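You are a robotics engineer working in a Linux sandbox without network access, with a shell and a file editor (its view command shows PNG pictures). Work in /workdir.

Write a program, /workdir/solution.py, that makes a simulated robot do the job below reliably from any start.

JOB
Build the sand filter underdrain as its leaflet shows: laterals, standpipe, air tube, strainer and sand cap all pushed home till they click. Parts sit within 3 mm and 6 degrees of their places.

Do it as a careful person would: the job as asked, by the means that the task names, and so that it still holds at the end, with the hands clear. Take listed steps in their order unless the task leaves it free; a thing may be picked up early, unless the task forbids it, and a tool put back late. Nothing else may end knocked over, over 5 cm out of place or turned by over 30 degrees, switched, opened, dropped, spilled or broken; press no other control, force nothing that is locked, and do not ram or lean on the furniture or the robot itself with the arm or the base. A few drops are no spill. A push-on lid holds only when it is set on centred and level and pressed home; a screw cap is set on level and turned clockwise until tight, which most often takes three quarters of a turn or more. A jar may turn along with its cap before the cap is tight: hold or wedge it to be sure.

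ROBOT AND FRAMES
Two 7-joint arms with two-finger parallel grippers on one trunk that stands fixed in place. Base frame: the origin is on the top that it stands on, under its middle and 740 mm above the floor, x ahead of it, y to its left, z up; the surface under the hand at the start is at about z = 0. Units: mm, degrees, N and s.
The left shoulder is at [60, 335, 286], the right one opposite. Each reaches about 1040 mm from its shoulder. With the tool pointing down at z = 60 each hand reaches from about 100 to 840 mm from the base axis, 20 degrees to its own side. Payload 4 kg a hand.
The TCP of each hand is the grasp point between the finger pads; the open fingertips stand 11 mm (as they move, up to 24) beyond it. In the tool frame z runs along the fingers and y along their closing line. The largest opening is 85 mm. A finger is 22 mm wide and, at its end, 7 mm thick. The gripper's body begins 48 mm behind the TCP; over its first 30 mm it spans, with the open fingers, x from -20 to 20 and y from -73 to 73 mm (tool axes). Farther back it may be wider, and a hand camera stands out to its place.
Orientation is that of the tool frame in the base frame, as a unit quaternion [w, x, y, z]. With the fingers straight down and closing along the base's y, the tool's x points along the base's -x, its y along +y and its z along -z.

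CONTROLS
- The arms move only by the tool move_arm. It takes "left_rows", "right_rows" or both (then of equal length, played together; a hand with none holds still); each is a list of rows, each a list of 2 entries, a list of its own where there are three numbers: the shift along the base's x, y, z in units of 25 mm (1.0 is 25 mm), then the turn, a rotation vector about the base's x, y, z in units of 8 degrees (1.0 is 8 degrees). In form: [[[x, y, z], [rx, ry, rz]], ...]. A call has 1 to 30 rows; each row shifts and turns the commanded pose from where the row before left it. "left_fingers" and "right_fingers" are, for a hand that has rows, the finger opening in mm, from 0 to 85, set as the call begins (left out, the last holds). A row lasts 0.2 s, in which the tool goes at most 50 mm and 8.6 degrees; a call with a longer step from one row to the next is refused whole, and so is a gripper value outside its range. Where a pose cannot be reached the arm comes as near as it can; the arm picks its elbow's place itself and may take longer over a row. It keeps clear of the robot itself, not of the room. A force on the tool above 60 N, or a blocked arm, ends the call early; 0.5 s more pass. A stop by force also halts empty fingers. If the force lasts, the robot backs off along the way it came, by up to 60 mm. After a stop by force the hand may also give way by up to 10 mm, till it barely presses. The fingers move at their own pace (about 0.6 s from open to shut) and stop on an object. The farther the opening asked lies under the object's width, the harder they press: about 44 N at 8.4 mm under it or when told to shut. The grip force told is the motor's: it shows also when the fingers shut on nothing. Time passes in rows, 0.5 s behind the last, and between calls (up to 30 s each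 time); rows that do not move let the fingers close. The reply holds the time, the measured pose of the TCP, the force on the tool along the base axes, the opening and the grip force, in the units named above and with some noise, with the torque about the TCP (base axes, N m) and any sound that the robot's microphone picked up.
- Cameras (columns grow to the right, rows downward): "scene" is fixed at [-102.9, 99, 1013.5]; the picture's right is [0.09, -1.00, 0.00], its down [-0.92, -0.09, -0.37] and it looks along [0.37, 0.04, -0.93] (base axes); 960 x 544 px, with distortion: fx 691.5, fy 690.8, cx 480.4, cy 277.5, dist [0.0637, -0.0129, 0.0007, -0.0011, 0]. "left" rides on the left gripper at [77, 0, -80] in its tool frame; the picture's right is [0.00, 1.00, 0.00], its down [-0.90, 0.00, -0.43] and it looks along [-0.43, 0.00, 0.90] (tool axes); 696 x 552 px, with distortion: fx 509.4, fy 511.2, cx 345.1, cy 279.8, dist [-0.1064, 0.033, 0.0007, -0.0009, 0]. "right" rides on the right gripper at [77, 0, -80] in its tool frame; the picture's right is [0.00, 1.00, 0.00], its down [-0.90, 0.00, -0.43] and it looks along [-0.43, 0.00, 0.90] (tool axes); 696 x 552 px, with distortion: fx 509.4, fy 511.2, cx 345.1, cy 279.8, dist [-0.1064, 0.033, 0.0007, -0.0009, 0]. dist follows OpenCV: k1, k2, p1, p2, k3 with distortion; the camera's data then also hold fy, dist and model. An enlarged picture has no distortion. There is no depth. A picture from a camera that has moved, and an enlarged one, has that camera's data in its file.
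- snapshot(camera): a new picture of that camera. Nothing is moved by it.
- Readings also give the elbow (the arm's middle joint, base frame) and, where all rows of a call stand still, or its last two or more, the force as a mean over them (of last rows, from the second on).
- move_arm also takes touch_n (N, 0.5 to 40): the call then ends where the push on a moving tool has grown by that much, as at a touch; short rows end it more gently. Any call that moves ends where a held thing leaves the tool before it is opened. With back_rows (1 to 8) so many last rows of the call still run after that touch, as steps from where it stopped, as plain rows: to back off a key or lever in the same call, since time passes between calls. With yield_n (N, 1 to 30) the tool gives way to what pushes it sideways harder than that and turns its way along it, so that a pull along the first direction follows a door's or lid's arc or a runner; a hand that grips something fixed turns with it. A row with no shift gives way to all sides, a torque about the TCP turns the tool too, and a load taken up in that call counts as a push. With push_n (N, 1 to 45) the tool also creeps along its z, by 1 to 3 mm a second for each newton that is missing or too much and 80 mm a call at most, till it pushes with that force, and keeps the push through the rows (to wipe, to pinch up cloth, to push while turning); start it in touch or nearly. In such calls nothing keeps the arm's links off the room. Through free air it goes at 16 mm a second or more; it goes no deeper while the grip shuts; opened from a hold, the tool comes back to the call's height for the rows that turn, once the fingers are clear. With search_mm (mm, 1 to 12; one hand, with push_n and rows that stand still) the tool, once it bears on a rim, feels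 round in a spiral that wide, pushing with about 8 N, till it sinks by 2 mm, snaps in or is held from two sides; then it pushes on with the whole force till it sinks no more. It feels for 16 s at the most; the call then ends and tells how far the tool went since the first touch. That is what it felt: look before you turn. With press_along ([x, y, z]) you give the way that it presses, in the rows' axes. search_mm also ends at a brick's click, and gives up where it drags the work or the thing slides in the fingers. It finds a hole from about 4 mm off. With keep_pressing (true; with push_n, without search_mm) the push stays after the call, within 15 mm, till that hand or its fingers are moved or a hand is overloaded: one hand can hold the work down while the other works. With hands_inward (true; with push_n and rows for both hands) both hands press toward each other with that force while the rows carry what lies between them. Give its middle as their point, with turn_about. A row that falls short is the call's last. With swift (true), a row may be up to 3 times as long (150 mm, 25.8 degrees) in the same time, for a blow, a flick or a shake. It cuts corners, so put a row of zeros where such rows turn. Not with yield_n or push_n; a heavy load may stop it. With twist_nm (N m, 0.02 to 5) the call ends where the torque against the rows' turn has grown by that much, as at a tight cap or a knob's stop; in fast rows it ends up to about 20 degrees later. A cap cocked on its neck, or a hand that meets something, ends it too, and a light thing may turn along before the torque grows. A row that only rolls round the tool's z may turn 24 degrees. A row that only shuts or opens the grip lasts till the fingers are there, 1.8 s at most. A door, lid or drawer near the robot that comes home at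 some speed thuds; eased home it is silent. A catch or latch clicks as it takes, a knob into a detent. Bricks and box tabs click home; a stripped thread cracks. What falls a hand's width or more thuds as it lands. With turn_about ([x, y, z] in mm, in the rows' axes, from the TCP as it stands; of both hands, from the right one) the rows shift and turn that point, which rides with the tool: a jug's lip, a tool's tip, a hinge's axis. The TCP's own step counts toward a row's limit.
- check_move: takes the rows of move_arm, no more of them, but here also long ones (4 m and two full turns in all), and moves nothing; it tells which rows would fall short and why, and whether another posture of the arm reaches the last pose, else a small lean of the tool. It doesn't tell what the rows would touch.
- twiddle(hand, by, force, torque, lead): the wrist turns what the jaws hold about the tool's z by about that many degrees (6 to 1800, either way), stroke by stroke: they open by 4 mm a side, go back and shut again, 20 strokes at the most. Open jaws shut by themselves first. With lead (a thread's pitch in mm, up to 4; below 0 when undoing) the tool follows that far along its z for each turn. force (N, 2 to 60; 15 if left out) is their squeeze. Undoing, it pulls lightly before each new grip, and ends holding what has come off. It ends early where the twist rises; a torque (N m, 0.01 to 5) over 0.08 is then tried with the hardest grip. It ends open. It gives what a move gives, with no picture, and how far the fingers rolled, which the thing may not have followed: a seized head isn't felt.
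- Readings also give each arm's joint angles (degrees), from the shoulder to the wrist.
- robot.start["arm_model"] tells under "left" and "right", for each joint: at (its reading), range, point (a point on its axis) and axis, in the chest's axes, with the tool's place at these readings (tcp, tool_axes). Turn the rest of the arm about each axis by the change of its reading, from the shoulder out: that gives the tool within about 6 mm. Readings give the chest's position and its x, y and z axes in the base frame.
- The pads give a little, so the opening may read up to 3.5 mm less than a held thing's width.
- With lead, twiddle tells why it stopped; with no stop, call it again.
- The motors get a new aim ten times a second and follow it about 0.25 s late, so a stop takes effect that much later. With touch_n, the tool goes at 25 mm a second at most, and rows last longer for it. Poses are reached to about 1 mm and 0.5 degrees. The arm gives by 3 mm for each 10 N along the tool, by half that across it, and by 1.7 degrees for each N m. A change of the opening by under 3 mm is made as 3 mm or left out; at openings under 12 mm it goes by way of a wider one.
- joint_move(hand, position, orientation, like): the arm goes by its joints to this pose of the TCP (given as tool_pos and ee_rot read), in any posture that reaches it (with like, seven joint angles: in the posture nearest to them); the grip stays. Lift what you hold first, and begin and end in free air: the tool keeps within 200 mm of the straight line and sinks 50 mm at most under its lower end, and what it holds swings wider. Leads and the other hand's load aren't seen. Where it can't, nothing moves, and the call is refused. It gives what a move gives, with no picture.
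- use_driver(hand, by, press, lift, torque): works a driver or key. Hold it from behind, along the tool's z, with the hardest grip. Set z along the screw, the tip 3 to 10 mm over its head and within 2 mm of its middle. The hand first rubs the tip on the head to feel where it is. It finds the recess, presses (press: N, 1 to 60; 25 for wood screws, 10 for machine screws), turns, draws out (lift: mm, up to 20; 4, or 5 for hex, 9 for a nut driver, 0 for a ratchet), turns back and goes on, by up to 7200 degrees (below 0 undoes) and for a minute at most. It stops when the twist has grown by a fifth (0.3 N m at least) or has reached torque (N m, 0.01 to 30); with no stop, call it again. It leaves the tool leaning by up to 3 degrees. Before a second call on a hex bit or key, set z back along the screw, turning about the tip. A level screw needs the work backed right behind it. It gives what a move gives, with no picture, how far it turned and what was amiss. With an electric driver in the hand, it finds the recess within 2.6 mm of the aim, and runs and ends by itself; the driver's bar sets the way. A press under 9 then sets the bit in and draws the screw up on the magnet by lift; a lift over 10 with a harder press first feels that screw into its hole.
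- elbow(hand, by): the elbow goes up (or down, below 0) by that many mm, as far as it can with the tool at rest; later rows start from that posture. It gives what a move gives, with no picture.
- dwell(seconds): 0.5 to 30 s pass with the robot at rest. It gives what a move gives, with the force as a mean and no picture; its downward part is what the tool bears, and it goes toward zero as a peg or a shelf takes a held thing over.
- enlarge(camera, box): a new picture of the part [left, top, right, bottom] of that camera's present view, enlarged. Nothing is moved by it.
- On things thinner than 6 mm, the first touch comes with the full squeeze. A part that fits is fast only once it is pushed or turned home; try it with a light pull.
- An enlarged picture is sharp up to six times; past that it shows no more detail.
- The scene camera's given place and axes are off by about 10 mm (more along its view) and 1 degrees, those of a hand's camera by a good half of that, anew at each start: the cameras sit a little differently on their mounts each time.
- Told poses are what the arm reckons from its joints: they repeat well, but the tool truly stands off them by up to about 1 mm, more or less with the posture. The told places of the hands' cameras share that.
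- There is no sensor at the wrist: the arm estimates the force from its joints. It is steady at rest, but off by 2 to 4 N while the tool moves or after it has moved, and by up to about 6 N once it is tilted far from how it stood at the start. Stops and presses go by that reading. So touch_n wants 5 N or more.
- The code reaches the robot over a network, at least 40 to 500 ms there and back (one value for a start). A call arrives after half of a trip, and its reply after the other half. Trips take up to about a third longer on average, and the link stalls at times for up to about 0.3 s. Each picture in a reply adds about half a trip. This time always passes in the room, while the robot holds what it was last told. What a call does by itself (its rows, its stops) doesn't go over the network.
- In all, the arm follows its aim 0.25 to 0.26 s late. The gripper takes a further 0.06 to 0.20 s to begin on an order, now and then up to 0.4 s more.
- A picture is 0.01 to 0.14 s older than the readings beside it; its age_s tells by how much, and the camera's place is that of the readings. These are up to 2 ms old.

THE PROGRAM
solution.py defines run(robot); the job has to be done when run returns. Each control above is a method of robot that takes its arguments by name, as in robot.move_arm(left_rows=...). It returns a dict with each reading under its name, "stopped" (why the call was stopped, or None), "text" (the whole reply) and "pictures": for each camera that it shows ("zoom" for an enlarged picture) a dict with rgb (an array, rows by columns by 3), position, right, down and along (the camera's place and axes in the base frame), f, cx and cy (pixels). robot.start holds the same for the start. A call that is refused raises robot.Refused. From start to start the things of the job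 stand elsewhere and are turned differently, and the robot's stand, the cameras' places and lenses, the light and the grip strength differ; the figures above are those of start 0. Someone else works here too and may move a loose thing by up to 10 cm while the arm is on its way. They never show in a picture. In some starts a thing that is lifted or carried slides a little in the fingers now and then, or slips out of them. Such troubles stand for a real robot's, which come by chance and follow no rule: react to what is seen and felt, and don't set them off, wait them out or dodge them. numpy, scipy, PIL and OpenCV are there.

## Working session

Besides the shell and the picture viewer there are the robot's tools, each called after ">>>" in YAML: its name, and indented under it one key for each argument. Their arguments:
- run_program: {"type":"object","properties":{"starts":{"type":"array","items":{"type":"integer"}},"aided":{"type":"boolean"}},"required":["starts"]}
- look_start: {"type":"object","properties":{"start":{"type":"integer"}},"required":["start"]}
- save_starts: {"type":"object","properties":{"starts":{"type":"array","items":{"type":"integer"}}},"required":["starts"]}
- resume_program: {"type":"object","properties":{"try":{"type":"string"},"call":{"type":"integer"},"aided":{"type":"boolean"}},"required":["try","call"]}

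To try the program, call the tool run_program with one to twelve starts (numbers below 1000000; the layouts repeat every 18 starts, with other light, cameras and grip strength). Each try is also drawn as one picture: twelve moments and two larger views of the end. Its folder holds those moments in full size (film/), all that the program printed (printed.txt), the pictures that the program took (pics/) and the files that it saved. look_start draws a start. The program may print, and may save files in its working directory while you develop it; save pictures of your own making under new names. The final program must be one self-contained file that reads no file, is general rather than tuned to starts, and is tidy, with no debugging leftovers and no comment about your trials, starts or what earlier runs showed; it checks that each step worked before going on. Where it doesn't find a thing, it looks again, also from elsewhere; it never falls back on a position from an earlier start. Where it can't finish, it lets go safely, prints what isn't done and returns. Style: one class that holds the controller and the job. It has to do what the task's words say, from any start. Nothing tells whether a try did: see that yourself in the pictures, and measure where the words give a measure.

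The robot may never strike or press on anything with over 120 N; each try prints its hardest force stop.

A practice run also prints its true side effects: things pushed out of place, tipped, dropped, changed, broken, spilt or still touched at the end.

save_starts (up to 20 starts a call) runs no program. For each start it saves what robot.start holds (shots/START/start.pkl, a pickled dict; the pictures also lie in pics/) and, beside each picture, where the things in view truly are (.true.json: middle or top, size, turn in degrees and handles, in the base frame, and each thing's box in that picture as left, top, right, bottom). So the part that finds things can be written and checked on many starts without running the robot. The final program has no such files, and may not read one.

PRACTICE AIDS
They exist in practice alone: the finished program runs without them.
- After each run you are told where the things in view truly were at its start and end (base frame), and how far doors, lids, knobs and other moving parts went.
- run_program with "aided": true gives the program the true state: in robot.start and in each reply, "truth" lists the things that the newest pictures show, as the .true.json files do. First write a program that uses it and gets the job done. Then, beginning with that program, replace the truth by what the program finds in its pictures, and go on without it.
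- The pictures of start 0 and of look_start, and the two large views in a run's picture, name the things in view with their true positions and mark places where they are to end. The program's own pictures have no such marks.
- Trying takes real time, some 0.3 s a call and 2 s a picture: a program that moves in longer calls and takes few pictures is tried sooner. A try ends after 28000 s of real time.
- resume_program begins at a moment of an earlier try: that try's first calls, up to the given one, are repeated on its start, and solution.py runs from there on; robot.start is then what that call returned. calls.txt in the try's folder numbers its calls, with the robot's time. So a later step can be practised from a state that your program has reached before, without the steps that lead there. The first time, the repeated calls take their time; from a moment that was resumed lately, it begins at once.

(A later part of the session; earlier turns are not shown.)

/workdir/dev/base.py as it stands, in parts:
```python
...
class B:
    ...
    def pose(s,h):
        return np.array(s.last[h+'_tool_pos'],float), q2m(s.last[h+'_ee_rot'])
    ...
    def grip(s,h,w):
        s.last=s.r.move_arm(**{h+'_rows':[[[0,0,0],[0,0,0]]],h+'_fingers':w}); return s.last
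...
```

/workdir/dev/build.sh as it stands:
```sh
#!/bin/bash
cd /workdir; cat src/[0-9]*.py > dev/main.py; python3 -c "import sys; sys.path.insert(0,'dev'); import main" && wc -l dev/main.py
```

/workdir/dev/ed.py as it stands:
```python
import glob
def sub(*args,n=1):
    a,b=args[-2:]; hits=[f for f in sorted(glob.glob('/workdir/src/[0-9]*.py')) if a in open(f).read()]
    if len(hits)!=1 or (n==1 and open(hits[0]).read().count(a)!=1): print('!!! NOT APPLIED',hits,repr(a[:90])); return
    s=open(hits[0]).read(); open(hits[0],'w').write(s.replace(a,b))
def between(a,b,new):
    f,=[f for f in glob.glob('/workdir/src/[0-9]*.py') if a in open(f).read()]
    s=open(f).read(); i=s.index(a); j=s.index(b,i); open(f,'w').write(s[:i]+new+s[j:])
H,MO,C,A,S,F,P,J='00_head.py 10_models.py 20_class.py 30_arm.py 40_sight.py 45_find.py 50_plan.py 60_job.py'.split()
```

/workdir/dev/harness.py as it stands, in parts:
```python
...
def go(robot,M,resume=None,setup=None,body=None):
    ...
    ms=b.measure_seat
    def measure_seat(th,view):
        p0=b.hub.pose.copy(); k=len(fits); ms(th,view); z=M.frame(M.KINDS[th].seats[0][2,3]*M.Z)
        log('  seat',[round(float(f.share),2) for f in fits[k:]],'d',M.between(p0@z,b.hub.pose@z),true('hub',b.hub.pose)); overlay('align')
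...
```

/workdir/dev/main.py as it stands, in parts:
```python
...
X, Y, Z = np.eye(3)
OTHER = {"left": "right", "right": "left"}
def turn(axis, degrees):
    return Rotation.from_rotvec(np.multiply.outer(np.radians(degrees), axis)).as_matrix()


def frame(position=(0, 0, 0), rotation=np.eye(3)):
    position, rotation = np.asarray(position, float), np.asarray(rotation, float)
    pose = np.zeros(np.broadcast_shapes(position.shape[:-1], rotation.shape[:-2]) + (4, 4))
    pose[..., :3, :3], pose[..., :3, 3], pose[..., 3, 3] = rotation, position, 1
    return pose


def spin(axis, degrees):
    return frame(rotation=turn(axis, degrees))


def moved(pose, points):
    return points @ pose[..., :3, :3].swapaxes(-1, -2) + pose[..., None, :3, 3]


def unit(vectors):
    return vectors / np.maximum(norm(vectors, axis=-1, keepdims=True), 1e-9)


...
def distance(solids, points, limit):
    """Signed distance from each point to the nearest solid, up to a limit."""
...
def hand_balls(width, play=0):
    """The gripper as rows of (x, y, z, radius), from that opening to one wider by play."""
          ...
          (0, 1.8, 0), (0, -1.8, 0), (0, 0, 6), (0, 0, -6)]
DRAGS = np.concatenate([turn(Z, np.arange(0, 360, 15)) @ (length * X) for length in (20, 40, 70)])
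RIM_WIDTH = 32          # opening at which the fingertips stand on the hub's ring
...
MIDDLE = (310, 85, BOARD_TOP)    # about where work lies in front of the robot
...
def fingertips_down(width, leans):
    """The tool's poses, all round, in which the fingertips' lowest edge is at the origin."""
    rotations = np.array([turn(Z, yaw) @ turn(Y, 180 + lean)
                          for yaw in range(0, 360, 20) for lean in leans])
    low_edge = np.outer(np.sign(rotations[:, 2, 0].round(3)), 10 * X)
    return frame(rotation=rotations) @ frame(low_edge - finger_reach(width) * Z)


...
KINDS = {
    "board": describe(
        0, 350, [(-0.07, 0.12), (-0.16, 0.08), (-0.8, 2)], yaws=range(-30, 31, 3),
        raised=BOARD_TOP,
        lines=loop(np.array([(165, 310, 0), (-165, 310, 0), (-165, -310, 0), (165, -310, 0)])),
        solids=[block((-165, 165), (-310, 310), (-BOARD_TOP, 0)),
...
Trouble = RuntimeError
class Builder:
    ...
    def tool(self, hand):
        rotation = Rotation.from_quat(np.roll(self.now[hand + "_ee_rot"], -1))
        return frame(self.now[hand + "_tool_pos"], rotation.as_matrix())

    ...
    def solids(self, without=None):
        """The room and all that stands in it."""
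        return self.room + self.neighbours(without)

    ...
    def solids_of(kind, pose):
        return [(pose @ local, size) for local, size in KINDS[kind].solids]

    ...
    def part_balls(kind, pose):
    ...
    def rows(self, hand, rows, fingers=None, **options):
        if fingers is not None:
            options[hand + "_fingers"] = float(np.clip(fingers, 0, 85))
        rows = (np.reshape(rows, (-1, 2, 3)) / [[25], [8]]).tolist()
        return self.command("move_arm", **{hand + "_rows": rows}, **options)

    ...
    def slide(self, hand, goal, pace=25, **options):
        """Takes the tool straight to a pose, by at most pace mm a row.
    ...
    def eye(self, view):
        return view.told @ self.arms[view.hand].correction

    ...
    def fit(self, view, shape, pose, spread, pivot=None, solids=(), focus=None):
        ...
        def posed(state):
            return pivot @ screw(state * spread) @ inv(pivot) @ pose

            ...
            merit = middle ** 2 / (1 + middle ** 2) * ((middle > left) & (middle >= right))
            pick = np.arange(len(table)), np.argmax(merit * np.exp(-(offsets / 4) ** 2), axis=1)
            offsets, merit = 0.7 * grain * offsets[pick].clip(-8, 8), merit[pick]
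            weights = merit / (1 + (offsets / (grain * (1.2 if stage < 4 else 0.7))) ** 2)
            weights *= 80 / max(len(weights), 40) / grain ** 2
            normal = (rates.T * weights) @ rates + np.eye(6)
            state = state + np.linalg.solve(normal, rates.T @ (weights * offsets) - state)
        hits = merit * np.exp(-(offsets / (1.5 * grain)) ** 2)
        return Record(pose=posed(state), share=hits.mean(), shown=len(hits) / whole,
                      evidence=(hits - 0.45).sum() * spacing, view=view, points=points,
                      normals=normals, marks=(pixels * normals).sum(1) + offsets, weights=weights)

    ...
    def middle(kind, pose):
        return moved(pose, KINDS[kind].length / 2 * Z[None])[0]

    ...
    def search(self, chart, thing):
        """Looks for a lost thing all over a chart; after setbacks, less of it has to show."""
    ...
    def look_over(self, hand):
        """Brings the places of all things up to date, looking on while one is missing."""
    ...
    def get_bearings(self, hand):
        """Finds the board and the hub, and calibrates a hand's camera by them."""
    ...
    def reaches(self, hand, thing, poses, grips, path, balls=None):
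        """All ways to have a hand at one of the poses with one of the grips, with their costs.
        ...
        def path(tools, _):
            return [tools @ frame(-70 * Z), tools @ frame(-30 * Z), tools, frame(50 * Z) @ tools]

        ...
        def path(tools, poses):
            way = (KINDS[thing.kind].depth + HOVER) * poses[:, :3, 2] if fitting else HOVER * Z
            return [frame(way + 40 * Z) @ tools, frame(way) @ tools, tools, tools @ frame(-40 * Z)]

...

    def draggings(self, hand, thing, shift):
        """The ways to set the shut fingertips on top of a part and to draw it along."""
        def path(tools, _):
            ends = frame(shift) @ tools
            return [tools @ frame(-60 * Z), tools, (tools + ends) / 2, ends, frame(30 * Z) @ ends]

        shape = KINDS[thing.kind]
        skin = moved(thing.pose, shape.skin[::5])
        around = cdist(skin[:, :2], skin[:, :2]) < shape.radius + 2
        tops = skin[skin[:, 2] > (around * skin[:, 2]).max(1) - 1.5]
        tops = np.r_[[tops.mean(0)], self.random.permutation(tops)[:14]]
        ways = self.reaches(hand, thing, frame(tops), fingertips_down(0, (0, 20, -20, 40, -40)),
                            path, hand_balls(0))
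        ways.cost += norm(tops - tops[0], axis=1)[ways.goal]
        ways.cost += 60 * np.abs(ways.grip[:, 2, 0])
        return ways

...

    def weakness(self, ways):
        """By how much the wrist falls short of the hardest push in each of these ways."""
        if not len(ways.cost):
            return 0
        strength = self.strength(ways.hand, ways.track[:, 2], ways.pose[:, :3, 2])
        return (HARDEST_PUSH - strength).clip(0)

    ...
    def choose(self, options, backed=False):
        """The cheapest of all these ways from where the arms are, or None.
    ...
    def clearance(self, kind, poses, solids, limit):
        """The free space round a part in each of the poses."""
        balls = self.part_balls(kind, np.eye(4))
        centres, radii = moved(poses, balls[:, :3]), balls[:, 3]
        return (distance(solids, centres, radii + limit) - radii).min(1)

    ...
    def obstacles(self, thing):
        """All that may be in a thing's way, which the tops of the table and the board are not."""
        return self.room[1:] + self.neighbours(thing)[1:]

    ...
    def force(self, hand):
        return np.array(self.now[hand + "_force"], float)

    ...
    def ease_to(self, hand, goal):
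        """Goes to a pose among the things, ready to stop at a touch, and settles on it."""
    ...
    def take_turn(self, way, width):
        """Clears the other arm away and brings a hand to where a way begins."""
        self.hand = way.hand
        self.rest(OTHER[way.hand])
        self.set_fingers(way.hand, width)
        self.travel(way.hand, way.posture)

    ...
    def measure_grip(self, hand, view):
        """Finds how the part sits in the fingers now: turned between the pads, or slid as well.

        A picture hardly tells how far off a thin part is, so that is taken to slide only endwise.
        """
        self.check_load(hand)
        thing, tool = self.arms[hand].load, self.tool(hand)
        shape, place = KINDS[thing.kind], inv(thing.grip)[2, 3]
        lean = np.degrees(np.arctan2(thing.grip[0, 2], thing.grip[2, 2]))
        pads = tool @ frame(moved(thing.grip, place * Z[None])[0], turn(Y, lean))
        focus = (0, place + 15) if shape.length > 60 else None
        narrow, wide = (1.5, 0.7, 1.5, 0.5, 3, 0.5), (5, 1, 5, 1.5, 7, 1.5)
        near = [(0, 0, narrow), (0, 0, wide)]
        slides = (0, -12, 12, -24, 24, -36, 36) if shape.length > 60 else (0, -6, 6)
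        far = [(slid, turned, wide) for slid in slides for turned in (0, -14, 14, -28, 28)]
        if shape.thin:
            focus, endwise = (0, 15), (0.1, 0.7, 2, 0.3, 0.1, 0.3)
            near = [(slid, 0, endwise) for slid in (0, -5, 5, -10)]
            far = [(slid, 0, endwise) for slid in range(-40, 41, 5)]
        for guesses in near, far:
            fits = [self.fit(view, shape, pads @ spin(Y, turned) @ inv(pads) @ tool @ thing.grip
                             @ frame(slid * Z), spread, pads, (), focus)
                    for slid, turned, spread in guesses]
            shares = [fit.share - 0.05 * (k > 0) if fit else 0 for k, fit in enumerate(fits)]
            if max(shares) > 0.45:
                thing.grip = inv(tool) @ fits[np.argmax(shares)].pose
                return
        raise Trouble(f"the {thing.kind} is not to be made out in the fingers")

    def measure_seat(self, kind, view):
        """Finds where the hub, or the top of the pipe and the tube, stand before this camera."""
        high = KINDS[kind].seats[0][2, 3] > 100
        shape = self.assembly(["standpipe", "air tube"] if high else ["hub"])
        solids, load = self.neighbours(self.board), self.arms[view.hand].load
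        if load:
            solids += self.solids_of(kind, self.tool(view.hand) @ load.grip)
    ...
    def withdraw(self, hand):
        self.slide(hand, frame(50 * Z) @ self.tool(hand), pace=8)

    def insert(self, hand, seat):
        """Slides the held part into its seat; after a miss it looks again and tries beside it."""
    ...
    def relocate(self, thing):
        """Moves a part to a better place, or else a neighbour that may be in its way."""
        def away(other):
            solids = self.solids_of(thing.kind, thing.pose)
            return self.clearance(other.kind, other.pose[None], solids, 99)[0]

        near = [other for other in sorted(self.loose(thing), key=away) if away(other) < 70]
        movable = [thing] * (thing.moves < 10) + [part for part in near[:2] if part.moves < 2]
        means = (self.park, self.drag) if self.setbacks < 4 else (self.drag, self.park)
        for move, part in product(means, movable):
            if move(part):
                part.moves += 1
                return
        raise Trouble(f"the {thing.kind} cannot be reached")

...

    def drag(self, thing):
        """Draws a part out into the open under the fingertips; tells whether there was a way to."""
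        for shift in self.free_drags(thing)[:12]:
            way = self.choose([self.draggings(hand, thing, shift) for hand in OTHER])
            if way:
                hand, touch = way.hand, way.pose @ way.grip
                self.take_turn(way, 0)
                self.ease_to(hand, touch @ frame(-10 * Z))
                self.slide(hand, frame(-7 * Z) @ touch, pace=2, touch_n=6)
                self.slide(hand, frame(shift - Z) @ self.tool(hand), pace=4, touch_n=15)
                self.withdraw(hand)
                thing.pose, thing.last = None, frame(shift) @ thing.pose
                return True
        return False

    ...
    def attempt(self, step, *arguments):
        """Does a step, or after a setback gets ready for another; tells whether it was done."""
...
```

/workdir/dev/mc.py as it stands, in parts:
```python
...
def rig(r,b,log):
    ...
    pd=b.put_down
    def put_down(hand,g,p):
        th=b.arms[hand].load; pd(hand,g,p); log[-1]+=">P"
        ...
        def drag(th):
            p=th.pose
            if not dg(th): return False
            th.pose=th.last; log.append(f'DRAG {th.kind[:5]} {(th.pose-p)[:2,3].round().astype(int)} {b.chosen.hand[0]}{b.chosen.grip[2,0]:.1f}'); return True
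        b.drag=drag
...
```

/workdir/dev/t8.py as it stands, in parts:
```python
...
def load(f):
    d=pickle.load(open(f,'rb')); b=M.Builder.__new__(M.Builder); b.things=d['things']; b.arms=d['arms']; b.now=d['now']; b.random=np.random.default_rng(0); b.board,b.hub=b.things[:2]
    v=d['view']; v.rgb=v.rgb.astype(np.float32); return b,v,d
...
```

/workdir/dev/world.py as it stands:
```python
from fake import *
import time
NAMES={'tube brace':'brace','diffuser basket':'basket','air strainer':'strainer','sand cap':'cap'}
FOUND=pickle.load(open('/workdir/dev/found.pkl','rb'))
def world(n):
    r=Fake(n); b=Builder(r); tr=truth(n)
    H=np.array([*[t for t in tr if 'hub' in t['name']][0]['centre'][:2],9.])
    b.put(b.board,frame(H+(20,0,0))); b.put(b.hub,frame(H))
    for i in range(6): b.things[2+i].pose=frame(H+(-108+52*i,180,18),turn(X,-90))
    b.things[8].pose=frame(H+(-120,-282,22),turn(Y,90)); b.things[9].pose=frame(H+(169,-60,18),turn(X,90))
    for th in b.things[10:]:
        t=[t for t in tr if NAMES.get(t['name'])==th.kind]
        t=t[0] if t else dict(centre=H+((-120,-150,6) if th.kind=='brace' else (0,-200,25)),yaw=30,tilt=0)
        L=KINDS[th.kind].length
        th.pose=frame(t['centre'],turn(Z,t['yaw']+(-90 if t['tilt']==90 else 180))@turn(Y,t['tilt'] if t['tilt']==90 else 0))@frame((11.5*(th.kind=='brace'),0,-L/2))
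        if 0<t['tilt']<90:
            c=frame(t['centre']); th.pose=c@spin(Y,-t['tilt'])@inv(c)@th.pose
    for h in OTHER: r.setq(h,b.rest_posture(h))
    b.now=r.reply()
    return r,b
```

```bash
cd /workdir; cp dev/final_v5.py solution.py; sed -n '/track/,$p' runs/035_start3/log.txt | grep -vE "settle|track" | cut -c1-220
```

```text
  63  102.9 drag brace
  67  132.1    rows {'touch_n': 10} [412.6 -54.8  55.5] F [-0.2  0.3  1.5]
  70  136.5   STOP move_arm stopped in row 7 (right hand): the force on the tool changed by as much as was asked at [413.1 -54.9  44.9]
  70  136.5    rows {'touch_n': 6} [413.1 -54.9  44.9] F [ 0.2 -0.3  2.7]
  71  139.4    rows {'touch_n': 15} [384.1 -26.5  43.9] F [-0.3 -1.   3.2]
  77  147.3 RESULT brace None True want [-28.3  28.3   0. ] got [-0.6 -0.1 -0. ] [0. 0. 1.] [0. 0. 1.]
  77  147.3 drag basket
  89  180.5    rows {'touch_n': 10} [ 256.6 -148.8   93.5] F [-0.1 -0.8  2.1]
  92  185.3    rows {'touch_n': 6} [ 255.4 -149.2   75.6] F [-0.5 -2.1  1. ]
  93  188.3    rows {'touch_n': 15} [ 265.5 -110.1   74.3] F [-1.2 -1.2  1.1]
 103  198.3 RESULT basket None True want [10.4 38.6  0. ] got [10.4 49.8  1. ] [0. 0. 1.] [ 0.3  0.9 -0. ]
 103  198.3 drag strainer
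 114  228.9    rows {'touch_n': 10} [182.8  93.6  58.4] F [ 0.2 -0.1  0.8]
 116  232.4   STOP move_arm stopped in row 8 (right hand): the force on the tool changed by as much as was asked at [183.3  94.1  48.4]
 116  232.4    rows {'touch_n': 6} [183.3  94.1  48.4] F [-0.2 -0.3  2. ]
 117  235.3    rows {'touch_n': 15} [223.   93.6  47.2] F [-0.6  0.3  1. ]
 130  259.2 RESULT strainer None True want [40.  0.  0.] got [ 3.9 -3.8  0.2] [-0.8 -0.6  0. ] [-0.7 -0.7  0. ]
 130  259.2 drag cap
 142  288.2    rows {'touch_n': 10} [231.3 -66.6  61.5] F [ 0.1 -0.5  1.3]
 145  292.8   STOP move_arm stopped in row 8 (left hand): the force on the tool changed by as much as was asked at [231.1 -67.   50.7]
 145  292.8    rows {'touch_n': 6} [231.1 -67.   50.7] F [-0.5 -0.5  2.8]
 146  295.8    rows {'touch_n': 15} [250.7 -32.4  50.2] F [ 0.4 -0.1  3.2]
 156  303.7 RESULT cap None True want [20.  34.6  0. ] got [-0.2  3.1  0. ] [0. 0. 1.] [ 0. -0.  1.]
 156  303.7 park lateral
 156  303.7 grasp lateral right cost 99 lean -15 q[  64   49    0   70   -9   47 -149]
 175  345.9   lifted w 24.4
 175  345.9 put_down right .. ..
 180  357.5   grip [0.65, 0.65] d [ 1.2 -0.3  5.2 -0.  -4.1 -0.2] err [ 0.  -0.5  0. ] tilt 85.7/86
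 189  373.2 drag lateral
 200  403.5    rows {'touch_n': 10} [ 398.7 -129.5   69.9] F [-0.6 -0.2  1.5]
 203  408.5   STOP move_arm stopped in row 9 (left hand): the force on the tool changed by as much as was asked at [ 399.  -129.4   58.3]
 203  408.5    rows {'touch_n': 6} [ 399.  -129.4   58.3] F [-0.7 -2.1  2.1]
 204  411.4    rows {'touch_n': 15} [ 360.1 -138.8   57.6] F [ 0.3 -0.4  1.5]
 213  420.6 RESULT lateral along True want [-38.6 -10.4   0. ] got [-0.4  1.9 -0.9] [-0.9 -0.5 -0. ] [-0.9 -0.5 -0. ]
 213  420.6 drag lateral
 218  440.1    rows {'touch_n': 10} [ 398.5 -127.4   70.5] F [ 0.3 -0.3  2.2]
 221  445.1   STOP move_arm stopped in row 9 (left hand): the force on the tool changed by as much as was asked at [ 398.6 -127.5   58.5]
 221  445.1    rows {'touch_n': 6} [ 398.6 -127.5   58.5] F [-0.7 -0.6  3.2]
 222  448.0    rows {'touch_n': 15} [ 417.9 -160.7   57.4] F [-1.  -0.8  1.9]
 229  455.3 RESULT lateral across True want [ 20.  -34.6   0. ] got [-3.6  5.5  0.2] [-0.9 -0.5 -0. ] [-0.9 -0.5 -0. ]
 229  455.3 park air tube
 229  455.3 grasp air tube left cost 191 lean -0 q[45 50  0 64  0 66 45]
 241  483.6   lifted w 7.6
 241  483.6 put_down left .. [347.5  81.7]
 246  493.3   grip [] d [0. 0. 0. 0. 0. 0.] err [-1.5  2.  -0. ] tilt 89.9/90
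 255  507.3 drag air tube
 260  522.2    rows {'touch_n': 10} [ 219.4 -128.6   53.2] F [-0.5 -1.5  0.6]
 263  527.0   STOP move_arm stopped in row 9 (left hand): the force on the tool changed by as much as was asked at [ 218.8 -128.7   40.5]
 263  527.0    rows {'touch_n': 6} [ 218.8 -128.7   40.5] F [-0.3 -1.7  1. ]
 264  530.0    rows {'touch_n': 15} [190.7 -99.6  39.6] F [ 1.7 -0.1  3.4]
 273  538.8 RESULT air tube along True want [-28.3  28.3   0. ] got [ 1.5 -0.9 -1. ] [ 0.9 -0.5  0. ] [ 0.9 -0.5 -0. ]
 273  538.8 drag air tube
 277  544.3 RESULT air tube across False want [0. 0. 0.] got [0. 0. 0.] [ 0.9 -0.5 -0. ] [ 0.9 -0.5 -0. ]
 277  544.3 END cpu 91 undone ['lateral', 'lateral', 'lateral', 'lateral', 'lateral', 'lateral', 'standpipe', 'air tube', 'brace', 'basket', 'strainer', 'cap']
```

```bash
cd /workdir; cat > solution.py <<'X'
import sys,os
sys.path.insert(0,'/workdir/dev')
import main as M, harness, numpy as np
from main import *
M.print=lambda *a:None
def body(b):
    for h in M.OTHER: b.get_bearings(h)
    b.look_over(b.hand)
    def test(th,way,push,leans,width=0):
        shifts=[s for s in M.DRAGS if 30<M.norm(s)<50 and b.clearance(th.kind,M.frame(np.outer([.5,1],s))@th.pose,b.obstacles(th),9).min()>3]
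        if way=='along': shifts=[s for s in shifts if abs(M.unit(s)@th.pose[:3,2])>0.96]
        if way=='across': shifts=[s for s in shifts if abs(M.unit(s)@th.pose[:3,2])<0.2]
        shift=sorted(shifts,key=lambda s:M.norm(b.middle(th.kind,th.pose)+s-M.MIDDLE))[0]
        m0=b.middle(th.kind,th.pose); z0=th.pose[:3,2]
        ft=M.fingertips_down; M.fingertips_down=lambda w,l:ft(w,leans)
        w=b.choose([b.draggings(h,th,shift) for h in OTHER]); M.fingertips_down=ft
        hand,touch=w.hand,w.pose@w.grip; b.take_turn(w,width); b.ease_to(hand,touch@frame(-10*Z))
        b.slide(hand,frame(-7*Z)@touch,pace=2,touch_n=6); b.log('  touch',b.tool(hand)[:3,3],b.force(hand),'planned',touch[:3,3],touch[:3,2],'y',touch[:3,1].round(2))
        b.slide(hand,frame(-0.3*push*Z)@b.tool(hand)); b.log('  pressed',b.tool(hand)[:3,3],b.force(hand))
        for k in range(2): b.rows(hand,[np.r_[shift/10,0,0,0]]*5); b.log('  drawn',b.tool(hand)[:3,3],b.force(hand))
        b.withdraw(hand); th.pose=None; b.look_over(b.hand)
        b.log('RESULT',th.kind,way,push,leans,'want',shift,'got',None if th.pose is None else b.middle(th.kind,th.pose)-m0,z0,None if th.pose is None else th.pose[:3,2])
    br,ba,st,cap=b.parts[8:]
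    for a in [(cap,None,12,(0,)),(cap,None,12,(20,-20)),(cap,None,25,(40,-40)),(br,None,12,(0,)),(st,'along',12,(0,)),(st,'across',12,(0,))]: b.attempt(test,*a)
    th=b.parts[2]; b.attempt(b.park,th); b.look_over(b.hand)
    for a in [('along',12,(0,)),('across',12,(0,)),('along',12,(20,-20))]: b.attempt(test,th,*a)
def run(robot):
    harness.go(robot,M,body=body)
X
```

```text
(no output)
```

>>> run_program:
  starts: [3]
  aided: true

```text
start 3: the program ran to its end; ended at 453 s after 247 calls; force stops 0; side effects: none; picture: runs/036_start3/film.png
truly, at the start (base frame, mm): tube brace middle [414.0, -52.0, 15.0], turned -17.0 degrees; diffuser basket middle [257.0, -147.0, 34.0], turned 69.0 degrees; slotted lateral middle [212.0, 302.0, 27.0], turned 0.0 degrees; slotted lateral middle [264.0, 302.0, 27.0], turned 0.0 degrees; slotted lateral middle [316.0, 302.0, 27.0], turned 0.0 degrees; slotted lateral middle [368.0, 302.0, 27.0], turned 0.0 degrees; slotted lateral middle [420.0, 302.0, 27.0], turned 0.0 degrees; slotted lateral middle [472.0, 302.0, 27.0], turned 0.0 degrees; grey standpipe middle [320.0, -222.0, 31.0], turned -90.0 degrees; air tube middle [489.0, -116.0, 27.0], turned 180.0 degrees; air strainer middle [184.0, 95.0, 17.0], turned -140.0 degrees; sand cap middle [232.0, -64.0, 18.0], turned 40.0 degrees; underdrain hub middle [320.0, 60.0, 44.0], turned -90.0 degrees; vacuum head leaflet middle [619.0, 390.0, 133.0], turned -90.0 degrees; underdrain board middle [340.0, 60.0, 14.0], turned -90.0 degrees; underdrain leaflet middle [619.0, -40.0, 133.0], turned -90.0 degrees
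truly, at the end (base frame, mm): tube brace middle [408.0, -51.0, 15.0], turned -23.0 degrees; diffuser basket middle [257.0, -147.0, 34.0], turned 69.0 degrees; slotted lateral middle [212.0, 302.0, 27.0], turned 0.0 degrees; slotted lateral middle [264.0, 302.0, 27.0], turned 0.0 degrees; slotted lateral middle [316.0, 302.0, 27.0], turned 0.0 degrees; slotted lateral middle [400.0, -130.0, 22.0], turned 124.0 degrees; slotted lateral middle [420.0, 302.0, 27.0], turned 0.0 degrees; slotted lateral middle [472.0, 302.0, 27.0], turned 0.0 degrees; grey standpipe middle [320.0, -222.0, 31.0], turned -90.0 degrees; air tube middle [489.0, -116.0, 27.0], turned 180.0 degrees; air strainer middle [185.0, 86.0, 17.0], turned -76.0 degrees; sand cap middle [313.0, -104.0, 18.0], turned 18.0 degrees; kit box leaflet middle [504.0, -460.0, 121.0], turned -90.0 degrees; teal swim shirt middle [304.0, -419.0, 11.0], its own corners (two of the hem, then the upper outer ends) [[280.0, -299.0, 13.0], [346.0, -301.0, 9.0], [374.0, -388.0, 9.0], [232.0, -386.0, 11.0]], the middle of its top edge [302.0, -294.0, 8.0], 27% lying open; underdrain hub middle [320.0, 60.0, 44.0], turned -90.0 degrees; silver electrode plate middle [165.0, -585.0, 71.0], turned -90.0 degrees
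CRASH nd,th.pose)+s-M.MIDDLE))[0]
          ~~~~~~~~~~~~~~~~~~~~~~~~~~~~~~~~~~~~~~~~~~~~~~~~~~~~~~~~~~~~~~~~~~~~~~~~^^^
IndexError: list index out of range

END t 449.9
```

```bash
cd /workdir; cp dev/final_v5.py solution.py; sed -n '/track/,$p' runs/036_start3/log.txt | grep -vE "settle|track|STOP move_arm stopped in row . .(left|right) hand.: the force" | cut -c1-200
```

```text
  77  149.5   touch [230.1 -66.8  50.9] [0.4 0.1 3.4] planned [230.1 -65.8  50.7] [-0.  0. -1.] y [-1.  -0.2  0. ]
  78  150.5   pressed [230.1 -66.8  50.8] [-0.1  1.6  8.9]
  79  152.3   drawn [239.2 -52.2  50.8] [-1.5 -4.6  9. ]
  80  154.0   drawn [250.9 -32.2  52. ] [-0.7  1.3 11.5]
  88  162.9 RESULT cap None 12 (0,) want [20.  34.6  0. ] got [ 3.3  5.  -0.1] [0. 0. 1.] [ 0. -0.  1.]
  96  182.7   touch [233.  -60.5  53.1] [ 0.  -1.5  2.2] planned [231.5 -59.8  52.6] [-0.3  0.1 -0.9] y [-0.3 -0.9  0. ]
  97  183.6   pressed [233.  -60.5  52.9] [-1.   0.5 10.1]
  98  185.4   drawn [242.2 -46.   54.3] [-1.9 -6.   9.8]
  99  187.1   drawn [253.2 -25.   49.4] [-0.2 -2.6  0.7]
 110  195.9 RESULT cap None 12 (20, -20) want [20.  34.6  0. ] got [ 0.8  1.7 -0. ] [ 0. -0.  1.] [ 0. -0.  1.]
 123  226.5   touch [240.8 -61.3  44.6] [ 0.3 -0.2  2.5] planned [240.7 -61.2  51.4] [-0.6  0.2 -0.8] y [-0.3 -0.9  0. ]
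 124  227.4   pressed [241.2 -60.9  36.5] [-1.4 -0.5  1.5]
 125  229.2   drawn [251.  -43.6  36.8] [-2.2  0.8  2.2]
 126  231.0   drawn [260.7 -25.9  37.2] [-0.8  0.   2. ]
 133  240.2 RESULT cap None 25 (40, -40) want [20.  34.6  0. ] got [ 76.9 -46.    0. ] [ 0. -0.  1.] [0. 0. 1.]
 140  257.2   touch [414.7 -52.1  44.8] [-0.7  0.3  2.1] planned [414.  -52.1  44.5] [-0.  0. -1.] y [-0.6 -0.8  0. ]
 141  258.2   pressed [414.6 -52.1  44.6] [-2.8 -1.   9.9]
 142  259.9   drawn [402.  -39.4  42.5] [ 2.4 -3.9  5.3]
 143  261.8   drawn [386.1 -24.4  41. ] [ 0.8 -0.5  0.7]
 149  269.8 RESULT brace None 12 (0,) want [-28.3  28.3   0. ] got [-6.2 -1.4  0. ] [0. 0. 1.] [ 0. -0.  1.]
 156  285.3   touch [182.2  98.7  48.5] [ 0.9 -0.5  0.8] planned [182.1  97.6  48.6] [-0.  0. -1.] y [-0. -1.  0.]
 157  286.2   pressed [181.9  98.7  48.3] [-1.  -1.6  8.2]
 158  287.9   drawn [199.  110.   47.9] [-2.   0.5  8.3]
 159  289.7   drawn [216.6 117.7  44.5] [-0.2 -0.5  0. ]
 173  312.2 RESULT strainer along 12 (0,) want [34.6 20.   0. ] got [-1.5  2.9  0.1] [-0.8 -0.6  0. ] [-1.  -0.2 -0. ]
 179  326.2   touch [180.7 100.8  48.3] [0.3 0.  2.3] planned [180.7 100.2  48.6] [-0.  0. -1.] y [-0.3 -0.9  0. ]
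 180  327.2   pressed [180.9 101.4  48.4] [-0.5 -0.8  8.5]
 181  328.9   drawn [185.6  82.5  48.3] [-0.4  0.8  8.6]
 182  330.7   drawn [190.5  61.2  44.4] [0.3 0.1 0.3]
 195  354.2 RESULT strainer across 12 (0,) want [ 10.4 -38.6   0. ] got [  3.9 -15.1   0. ] [-1.  -0.2 -0. ] [-1.  -0.2 -0. ]
 195  354.2 park lateral
 195  354.2 grasp lateral right cost 89 lean -15 q[  60   52    0   63  -10   51 -145]
 207  378.7   lifted w 24.4
 207  378.7 put_down right .. ..
 212  390.1   grip [0.63, 0.64] d [-0.2 -0.3 -0.3 -0.1  0.5 -0.5] err [-0.6 -0.2  0.1] tilt 90.6/91
 235  436.0   touch [ 402.  -129.2   58.3] [-0.1 -1.4  1.8] planned [ 401.9 -129.    59.9] [-0.  0. -1.] y [-0.9 -0.5  0. ]
 236  436.9   pressed [ 402.4 -129.9   58.3] [-0.9 -0.2  7.5]
 237  438.7   drawn [ 385.7 -133.9   57.9] [0.7 0.2 6.3]
 238  440.7   drawn [ 365.8 -138.2   57.8] [2.8 2.1 5.8]
 247  449.9 RESULT lateral along 12 (0,) want [-38.6 -10.4   0. ] got [-0.6  1.8 -0.6] [-0.9 -0.5  0. ] [-0.9 -0.5 -0. ]
 247  449.9 Traceback (most recent call last):
  File "/workdir/dev/harness.py", line 121, in go
    try: (body or B.build)(b)
         ~~~~~~~~~~~~~~~~~^^^
  File "solution.py", line 26, in body
    for a in [('along',12,(0,)),('across',12,(0,)),('along',12,(20,-20))]: b.attempt(test,th,*a)
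                                                                           ~~~~~~~~~^^^^^^^^^^^^
  File "/workdir/dev/main.py", line 1779, in attempt
    action()
    ~~~~~~^^
  File "/workdir/dev/main.py", line 1775, in <lambda>
    actions = [lambda: step(*arguments), self.recover, self.recover, self.recover, self.unload]
                       ~~~~^^^^^^^^^^^^
  File "solution.py", line 13, in test
    shift=sorted(shifts,key=lambda s:M.norm(b.middle(th.kind,th.pose)+s-M.MIDDLE))[0]
          ~~~~~~~~~~~~~~~~~~~~~~~~~~~~~~~~~~~~~~~~~~~~~~~~~~~~~~~~~~~~~~~~~~~~~~~~^^^
IndexError: list index out of range

 247  449.9 END cpu 67 undone ['lateral', 'lateral', 'lateral', 'lateral', 'lateral', 'lateral', 'standpipe', 'air tube', 'brace', 'basket', 'strainer', 'cap']
```

```bash
cd /workdir/dev; python3 - <<'E'
import re,glob,numpy as np
n=0
for f in sorted(glob.glob('../runs/0[23]*/log.txt')):
    kind=None
    for l in open(f):
        m=re.search(r' grasp (\w+)',l)
        if m: kind=m.group(1)
        m=re.search(r'grip (\[.*?\]) d \[(.*?)\] err \[(.*?)\] tilt ([\d.]+)/([\d.]+)',l)
        if m:
            n+=1; d=np.array(m.group(2).split(),float); e=np.array(m.group(3).split(),float); dt=float(m.group(4))-float(m.group(5))
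            if np.linalg.norm(e)>4 or abs(dt)>4 or np.linalg.norm(d[3:])>6 or (np.linalg.norm(d[:3])>8): print(f[8:-8],l.split()[0],kind,m.group(1),'d',d,'err',e,f'{dt:.0f}')
print(n)
E
```

```text
020_start0 701 air [0.96, 0.98] d [ 0.5  0.4 -0.7  0.1  0.4 -0.1] err [ 0.3  0.7 -0.1] -178
020_start0 706 air [0.96, 0.97] d [-0.1  0.2 -0.1  0.  -0.  -0. ] err [ 0.5  0.6 -0. ] -180
020_start1 652 air [0.94, 0.97] d [ 1.2  0.  -0.9  0.1  0.9 -0.1] err [ 0.4  0.7 -0.1] -179
020_start1 656 air [0.91, 0.93] d [ 0.2  0.1 -0.1  0.   0.1 -0. ] err [ 1.   0.5 -0.2] -179
020_start2 606 air [0.95, 0.96] d [ 0.8  1.3 -0.7  0.   0.6 -0. ] err [ 0.2  0.5 -0.7] -178
020_start2 610 air [0.92, 0.94] d [-0.2 -0.4  0.2  0.1 -0.2 -0.1] err [ 0.2  0.8 -0.3] -180
020_start7 683 air [0.92, 0.96] d [ 0.5  0.4 -0.2 -0.2  0.3  0.2] err [0.3 0.  0.4] -178
020_start7 688 air [0.93, 0.95] d [ 0.1 -0.  -0.1  0.2  0.1 -0.2] err [0.5 0.9 0.5] -180
022_start119 630 air [0.8, 0.94] d [ 1.3 -1.8  7.6  0.3 -2.5 -0.3] err [ 0.6 -0.7 -4.8] 3
022_start119 635 air [0.91, 0.9] d [-0.2  0.4  0.1 -0.1 -0.1  0.2] err [ 0.9 -0.2 -5. ] -2
022_start119 719 brace [0.76, 0.76] d [-1.4 -0.   0.2 -0.   0.5  0.1] err [ 1.3 -1.  -0.1] -178
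022_start119 747 brace [0.81, 0.83] d [-0.9  0.2 -0.7  1.1 -4.3 -1.2] err [2.  1.1 0.1] -170
022_start119 752 brace [0.84, 0.83] d [-0.   0.1  0.   0.2 -0.3 -0.1] err [ 2.1  0.7 -0.5] -180
022_start122 711 air [0.81, 0.87] d [ 0.3 -0.2 -4.2 -0.1 -1.9  0.1] err [-9.4  1.3 -0. ] -3
022_start122 727 air [0.85, 0.87] d [ 0.8  0.5 -0.7 -0.1  0.8  0.1] err [-8.2  2.   8.2] -5
022_start122 741 air [0.75, 0.81] d [ 1.8  0.1  1.7 -0.1 -5.   0.1] err [-18.1   4.7   5.3] -0
022_start122 753 air [0.6, 0.92] d [ 2.1  0.4  8.7 -0.1  4.7  0.1] err [-2.5  0.9 -0.6] -3
022_start122 848 air [0.92, 0.97] d [ 0.1 -1.2  6.   0.  -3.9 -0. ] err [-2.9 -0.4 -3. ] 4
022_start125 665 air [0.84, 0.98] d [-0.5 -0.6  9.2  0.1 -3.1 -0.1] err [ 1.7 -2.1 -5. ] 3
022_start125 670 air [0.86, 0.91] d [ 1.   0.3 -1.6 -0.1  1.   0.2] err [ 1.7 -1.3 -5.1] -2
022_start3 638 lateral [0.62, 0.77] d [ -4.7   1.1  13.1  -0.3 -14.9   0.4] err [-0.3  1.3  1.1] -0
029_start216 1104 basket [0.45, 0.47] d [ 7.3 -0.3 -3.3  0.2  7.6 -0.2] err [-4.3  0.1  2.9] 7
029_start216 1109 basket [0.61, 0.91] d [-4.1 -0.4  7.7 -0.4 -9.1  0.4] err [-0.2 -0.3 -0.5] 0
029_start223 294 lateral [0.47, 0.65] d [-4.6 -1.2 12.8  0.3 -1.2 -0.3] err [-0.4 -0.5  0.9] -0
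029_start231 205 lateral [0.33, 0.36] d [0. 0. 0. 0. 0. 0.] err [-0.3 -1.   8. ] -2
032_start231 770 air [0.77, 0.59, 0.65, 0.53] d [ 0.3  1.4  0.4 -0.2 -0.   0.2] err [ 1.6  3.7 -2.6] -1
034_start308 250 lateral [0.63, 0.63] d [ 2.7 -0.1 14.  -0.1 -8.  -0.5] err [ 1.  -0.2  0.1] -0
034_start310 575 lateral [0.2, 0.31] d [0. 0. 0. 0. 0. 0.] err [-25.5 -13.7   0.3] -7
034_start310 590 lateral [0.18, 0.3] d [0. 0. 0. 0. 0. 0.] err [ 0.3 28.1  0.4] -6
034_start319 473 lateral [0.33, 0.26] d [0. 0. 0. 0. 0. 0.] err [ 0.3 -1.2 11.4] -14
889
```

```bash
cd /workdir/dev; python3 - <<'E'
from ed import *
sub('''        return Record(pose=posed(state), share=hits.mean(), shown=len(hits) / whole,
''','''        return Record(pose=posed(state), hits=hits, share=hits.mean(), shown=len(hits) / whole,
''')
E
bash build.sh; cat > t11.py <<'E'
from world import *
import sys,collections
r,b=world(0); R=collections.defaultdict(list)
for f in sorted(glob.glob('../runs/02[5-9]*/dbg/[0-9]*.pkl')+glob.glob('../runs/03[0-4]*/dbg/[0-9]*.pkl')):
    d=pickle.load(open(f,'rb')); b.things,b.arms,b.now=d['things'],d['arms'],d['now']; hand=d['hand']; th=b.arms[hand].load
    if th is None or th.kind not in('lateral','standpipe'): continue
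    v=d['view']; v.rgb=v.rgb.astype(np.float32); sh=KINDS[th.kind]; tool=d['tool']
    place=inv(th.grip)[2,3]; lean=np.degrees(np.arctan2(th.grip[0,2],th.grip[2,2])); pads=tool@frame(moved(th.grip,place*Z[None])[0],turn(Y,lean))
    row=[]
    for s in (0,-12,-24,15):
        fit=b.fit(v,sh,tool@th.grip@frame(s*Z),(1.5,.7,1.5,.5,3,.5),pads,(),(0,place+15))
        tip=fit.hits[fit.points[:,2]<10] if fit else np.zeros(0)
        row+=[fit.share if fit else 0,tip.sum()/max(len(tip),15)]
    R[th.kind].append(row+[f[8:],len(tip),bool(glob.glob(f[:-4]+'_align.jpg'))])
np.set_printoptions(precision=2)
for k,rows in R.items():
    A=np.array([r[:8] for r in rows if r[-1]]); print(k,len(A)); print(np.percentile(A,[0,2,10,50,90,100],axis=0))
    for r_ in rows:
        if (r_[0]+r_[1])/2<0.48: print('   ',np.round(r_[:8],2),r_[8:])
E
OMP_NUM_THREADS=1 python3 t11.py
```

```text
1802 dev/main.py
lateral 190
[[0.46 0.44 0.17 0.01 0.15 0.   0.1  0.01]
 [0.53 0.54 0.2  0.03 0.18 0.   0.12 0.03]
 [0.59 0.65 0.24 0.05 0.21 0.01 0.16 0.05]
 [0.68 0.79 0.33 0.21 0.27 0.09 0.21 0.14]
 [0.75 0.93 0.38 0.57 0.32 0.23 0.26 0.32]
 [0.8  0.96 0.47 0.73 0.38 0.62 0.31 0.39]]
    [0.34 0.42 0.31 0.13 0.31 0.15 0.2  0.06] ['029_start231/dbg/0205.pkl', 41, False]
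    [0.21 0.05 0.28 0.21 0.48 0.33 0.07 0.04] ['034_start310/dbg/0575.pkl', 87, False]
    [0.21 0.09 0.31 0.19 0.48 0.2  0.11 0.02] ['034_start310/dbg/0590.pkl', 89, False]
    [0.   0.   0.   0.   0.   0.   0.83 0.  ] ['034_start319/dbg/0518.pkl', 0, False]
    [0.53 0.   0.49 0.   0.39 0.   0.48 0.  ] ['034_start319/dbg/0584.pkl', 0, False]
standpipe 26
[[0.72 0.47 0.68 0.06 0.69 0.   0.65 0.35]
 [0.77 0.64 0.68 0.07 0.69 0.   0.65 0.36]
 [0.84 0.85 0.72 0.15 0.72 0.   0.67 0.36]
 [0.88 0.92 0.77 0.28 0.78 0.02 0.7  0.41]
 [0.91 0.94 0.84 0.53 0.83 0.21 0.73 0.47]
 [0.92 0.95 0.85 0.58 0.86 0.34 0.75 0.51]]
```

```bash
cd /workdir/dev; cat > /tmp/e3.py <<'E'
import sys; sys.path.insert(0,'/workdir/dev')
from ed import *
between('        narrow, wide = (1.5, 0.7','\n    def measure_seat','''        narrow, wide = (1.5, 0.7, 1.5, 0.5, 3, 0.5), (5, 1, 5, 1.5, 7, 1.5)
        slides = (0, -12, 12, -24, 24, -36, 36) if focus else (0, -6, 6)
        guesses = [(0, 0, narrow)] + list(product(slides, (0, -14, 14, -28, 28), [wide]))
        if shape.thin:
            endwise = 0.1, 0.7, 2, 0.3, 0.1, 0.3
            focus, guesses = (0, 15), product(sorted(range(-35, 36, 5), key=abs), [0], [endwise])
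        best, to_beat = None, 0.4
        for k, (slid, turned, spread) in enumerate(guesses):
            handicap = 0.05 * (k > 0) + 0.002 * (abs(slid) + abs(turned))
            if to_beat + handicap < 0.85:
                guess = pads @ spin(Y, turned) @ inv(pads) @ tool @ thing.grip @ frame(slid * Z)
                fit = self.fit(view, shape, guess, spread, pads, (), focus)
                if fit and self.sureness(shape, fit) - handicap > to_beat:
                    best, to_beat = fit, self.sureness(shape, fit) - handicap
        if not best:
            raise Trouble(f"the {thing.kind} is not to be made out in the fingers")
        thing.grip = inv(tool) @ best.pose

    @staticmethod
    def sureness(shape, fit):
        """How well a held part is fitted; a long one's sides would fit wherever it had slid."""
        tip = fit.hits[fit.points[:, 2] < 10]
        return (fit.share + tip.sum() / max(len(tip), 15)) / 2 if shape.length > 60 else fit.share
''')
sub('''DRAGS = np.concatenate([turn(Z, np.arange(0, 360, 15)) @ (length * X) for length in (20, 40, 70)])''',
    '''SHOVES = np.concatenate([turn(Z, np.arange(0, 360, 15)) @ (length * X) for length in (25, 45, 70)])''')
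between('    def draggings(self','    def weakness(self','''    def shovings(self, hand, thing, shift, width):
        """The ways to set a fingertip down behind a part, or in its bore, and to push it along."""
        def path(tools, _):
            ends = frame(shift) @ tools
            return [tools @ frame(-60 * Z), tools, (tools + ends) / 2, ends, ends @ frame(-40 * Z)]

        shape, spots, costs = KINDS[thing.kind], [], []
        skin, middle = moved(thing.pose, shape.skin), self.middle(thing.kind, thing.pose)
        for centre in self.part_balls(thing.kind, thing.pose)[::2, :3]:
            heights = skin[norm((skin - centre)[:, :2], axis=1) < shape.radius + 2, 2]
            centre[2] = heights.max() - min(7, np.ptp(heights) / 2)
            for back in np.arange(0, shape.radius + 25, 4):
                spots.append(centre - back * unit(shift))
                costs.append(back + norm(np.cross(centre - middle, unit(shift))))
        tips = fingertips_down(width, (0, 20, -20, 40, -40)) @ frame((width / 2 + 3.5) * Y)
        tools = (frame(spots)[:, None] @ tips).reshape(-1, 4, 4)
        balls, own = hand_balls(width), self.solids_of(thing.kind, thing.pose)
        start, on_its_way = (
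            (distance(own, moved(poses, balls[:, :3]), 60) - balls[:, 3]).min(1)
            for poses in (tools, frame(10 * unit(shift)) @ tools))
        snug = np.flatnonzero((start > 1.5) & (on_its_way < -2))
        ways = self.reaches(hand, thing, tools[snug], np.eye(4)[None], path, balls)
        ways.cost += np.repeat(costs, len(tips))[snug[ways.goal]] + 60 * np.abs(ways.pose[:, 2, 0])
        return ways

    def free_shifts(self, thing):
        """The shifts that nothing is in the way of and that give a part more room, best first."""
        skin = moved(thing.pose, KINDS[thing.kind].skin[::5])
        sweeps = skin + np.linspace(0, SHOVES, 9)[:, :, None]
        gaps = distance(self.solids(thing), sweeps, 1).min(2)
        room = distance(self.obstacles(thing), sweeps[[0, -1]], 45).mean(2)
        inward = norm(skin.mean(0) - MIDDLE) - norm(skin.mean(0) + SHOVES - MIDDLE, axis=1)
        gain = room[1] - room[0] + 0.05 * inward
        gain[gaps.min(0) < gaps[0].clip(None, 0) - 1.5] = 0
        return [SHOVES[k] for k in np.argsort(-gain) if gain[k] > 0]

''')
between('    def drag(self, thing):','    def put_down(','''    def shove(self, thing):
        """Pushes a part out into the open with a fingertip; tells whether there was a way to."""
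        for shift, width in product(self.free_shifts(thing), (0, 60)):
            way = self.choose([self.shovings(hand, thing, shift, width) for hand in OTHER])
            if way:
                self.take_turn(way, width)
                self.slide(way.hand, way.pose @ frame(-30 * Z))
                self.ease_to(way.hand, way.pose)
                self.slide(way.hand, frame(shift) @ way.pose, pace=4, touch_n=10)
                self.slide(way.hand, self.tool(way.hand) @ frame(-40 * Z), pace=8)
                thing.pose, thing.last = None, frame(shift) @ thing.pose
                return True
        return False

''')
sub('(self.park, self.drag) if self.setbacks < 4 else (self.drag, self.park)','(self.park, self.shove) if self.setbacks < 4 else (self.shove, self.park)')
E
python3 /tmp/e3.py; sed -i "s/'drag'/'shove'/g; s/b\.drag/b.shove/g; s/{b.chosen.grip\[2,0\]:.1f}/{b.chosen.pose[2,0]:.1f} w{b.now[b.chosen.hand+\"_width\"]:.0f}/" mc.py harness.py; bash build.sh; export OMP_NUM_THREADS=1 OPENBLAS_NUM_THREADS=1
timeout 560 python3 mc.py 5 10 27 28 40 62 66 72 92 98 > /tmp/mc_a.txt 2>&1 & timeout 560 python3 mc.py 122 134 179 219 84 121 210 257 > /tmp/mc_b.txt 2>&1; wait; cat /tmp/mc_a.txt /tmp/mc_b.txt | cut -c1-250
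```

```text
1815 dev/main.py
OK   5 L12 k9 basket flat [ 46 -79  25] [0. 0. 1.] 6s DRAG baske [ 35 -61] r-0.0 w0 baske:r90@47>fit
FAIL 10 L13 k11 cap flat [ 74 -19   9] [0. 0. 1.] 6s !cap cannot be reached
FAIL 27 L0 k8 brace flat [-63   3   6] [0. 0. 1.] 6s !brace cannot be reached
OK   28 L11 k10 strainer flat [-97  34  13] [-0. -0. -1.] 3s strai:l-60@-2>P strai:r45@26>fit
FAIL 40 L10 k8 brace flat [ 16 117   6] [0. 0. 1.] 10s !brace cannot be reached
OK   62 L8 k7 air tube flat [-203 -108   -4] [-0.4  0.9  0. ] 4s DRAG air t [12 43] l-0.6 w0 air t:r15@150>P air t:l45@99>fit
OK   66 L16 k11 cap flat [-81   9   9] [ 0. -0. -1.] 9s DRAG cap [-68 -18] r-0.0 w60 cap:l-45@-7>P cap:l55@24>fit
FAIL 72 L17 k10 strainer flat [57 -5  8] [-0.4 -0.9  0. ] 9s !strainer cannot be reached
OK   92 L8 k7 air tube flat [-200  -91   -4] [0.3 1.  0. ] 6s DRAG air t [ 18 -18] r0.6 w0 DRAG air t [  0 -25] r0.3 w0 air t:l-15@82>P air t:r45@99>fit
OK   98 L6 k11 cap flat [ -31 -153   20] [-0.2  1.   0. ] 8s DRAG cap [-39  22] l-0.0 w0 cap:l-15@5>P cap:l55@24>fit
OK   122 L15 k9 basket flat [41 77 25] [0. 0. 1.] 6s DRAG baske [35 61] r-0.0 w0 baske:r90@47>fit
FAIL 134 L14 k11 cap flat [-45  50   9] [0. 0. 1.] 6s !cap cannot be reached
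OK   179 L17 k11 cap flat [111 -26  20] [ 1.  -0.3  0. ] 9s DRAG cap [43 12] l-0.3 w0 cap:l-0@9>P cap:l55@24>fit
OK   219 L2 k8 brace flat [-32 121   6] [0. 0. 1.] 12s DRAG brace [-39  22] r-0.0 w0 brace:r90@25>P brace:r50@27>fit
OK   84 L11 k8 brace flat [ 45 -60   6] [0. 0. 1.] 47s baske:r90@47>P baske:r90@47>P DRAG brace [  6 -24] l0.6 w0 brace:l75@26T>P brace:r50@27>fit
OK   121 L4 k7 air tube flat [ 36 -36   5] [-0.8 -0.6  0. ] 32s baske:r50@44>P baske:r50@44>P DRAG air t [ 22 -12] r-0.0 w0 air t:r-0@70>P air t:l45@99>fit
OK   210 L4 k8 brace flat [93 73  6] [0. 0. 1.] 33s strai:r90@36>P strai:r90@36>P DRAG brace [ 12 -22] r-0.0 w0 brace:r90@27>P brace:l50@27>fit
OK   257 L13 k8 brace flat [  8 181   6] [0. 0. 1.] 32s strai:r90@36>P strai:r90@36>P DRAG brace [-61 -35] r-0.0 w0 brace:l50@27>fit
```

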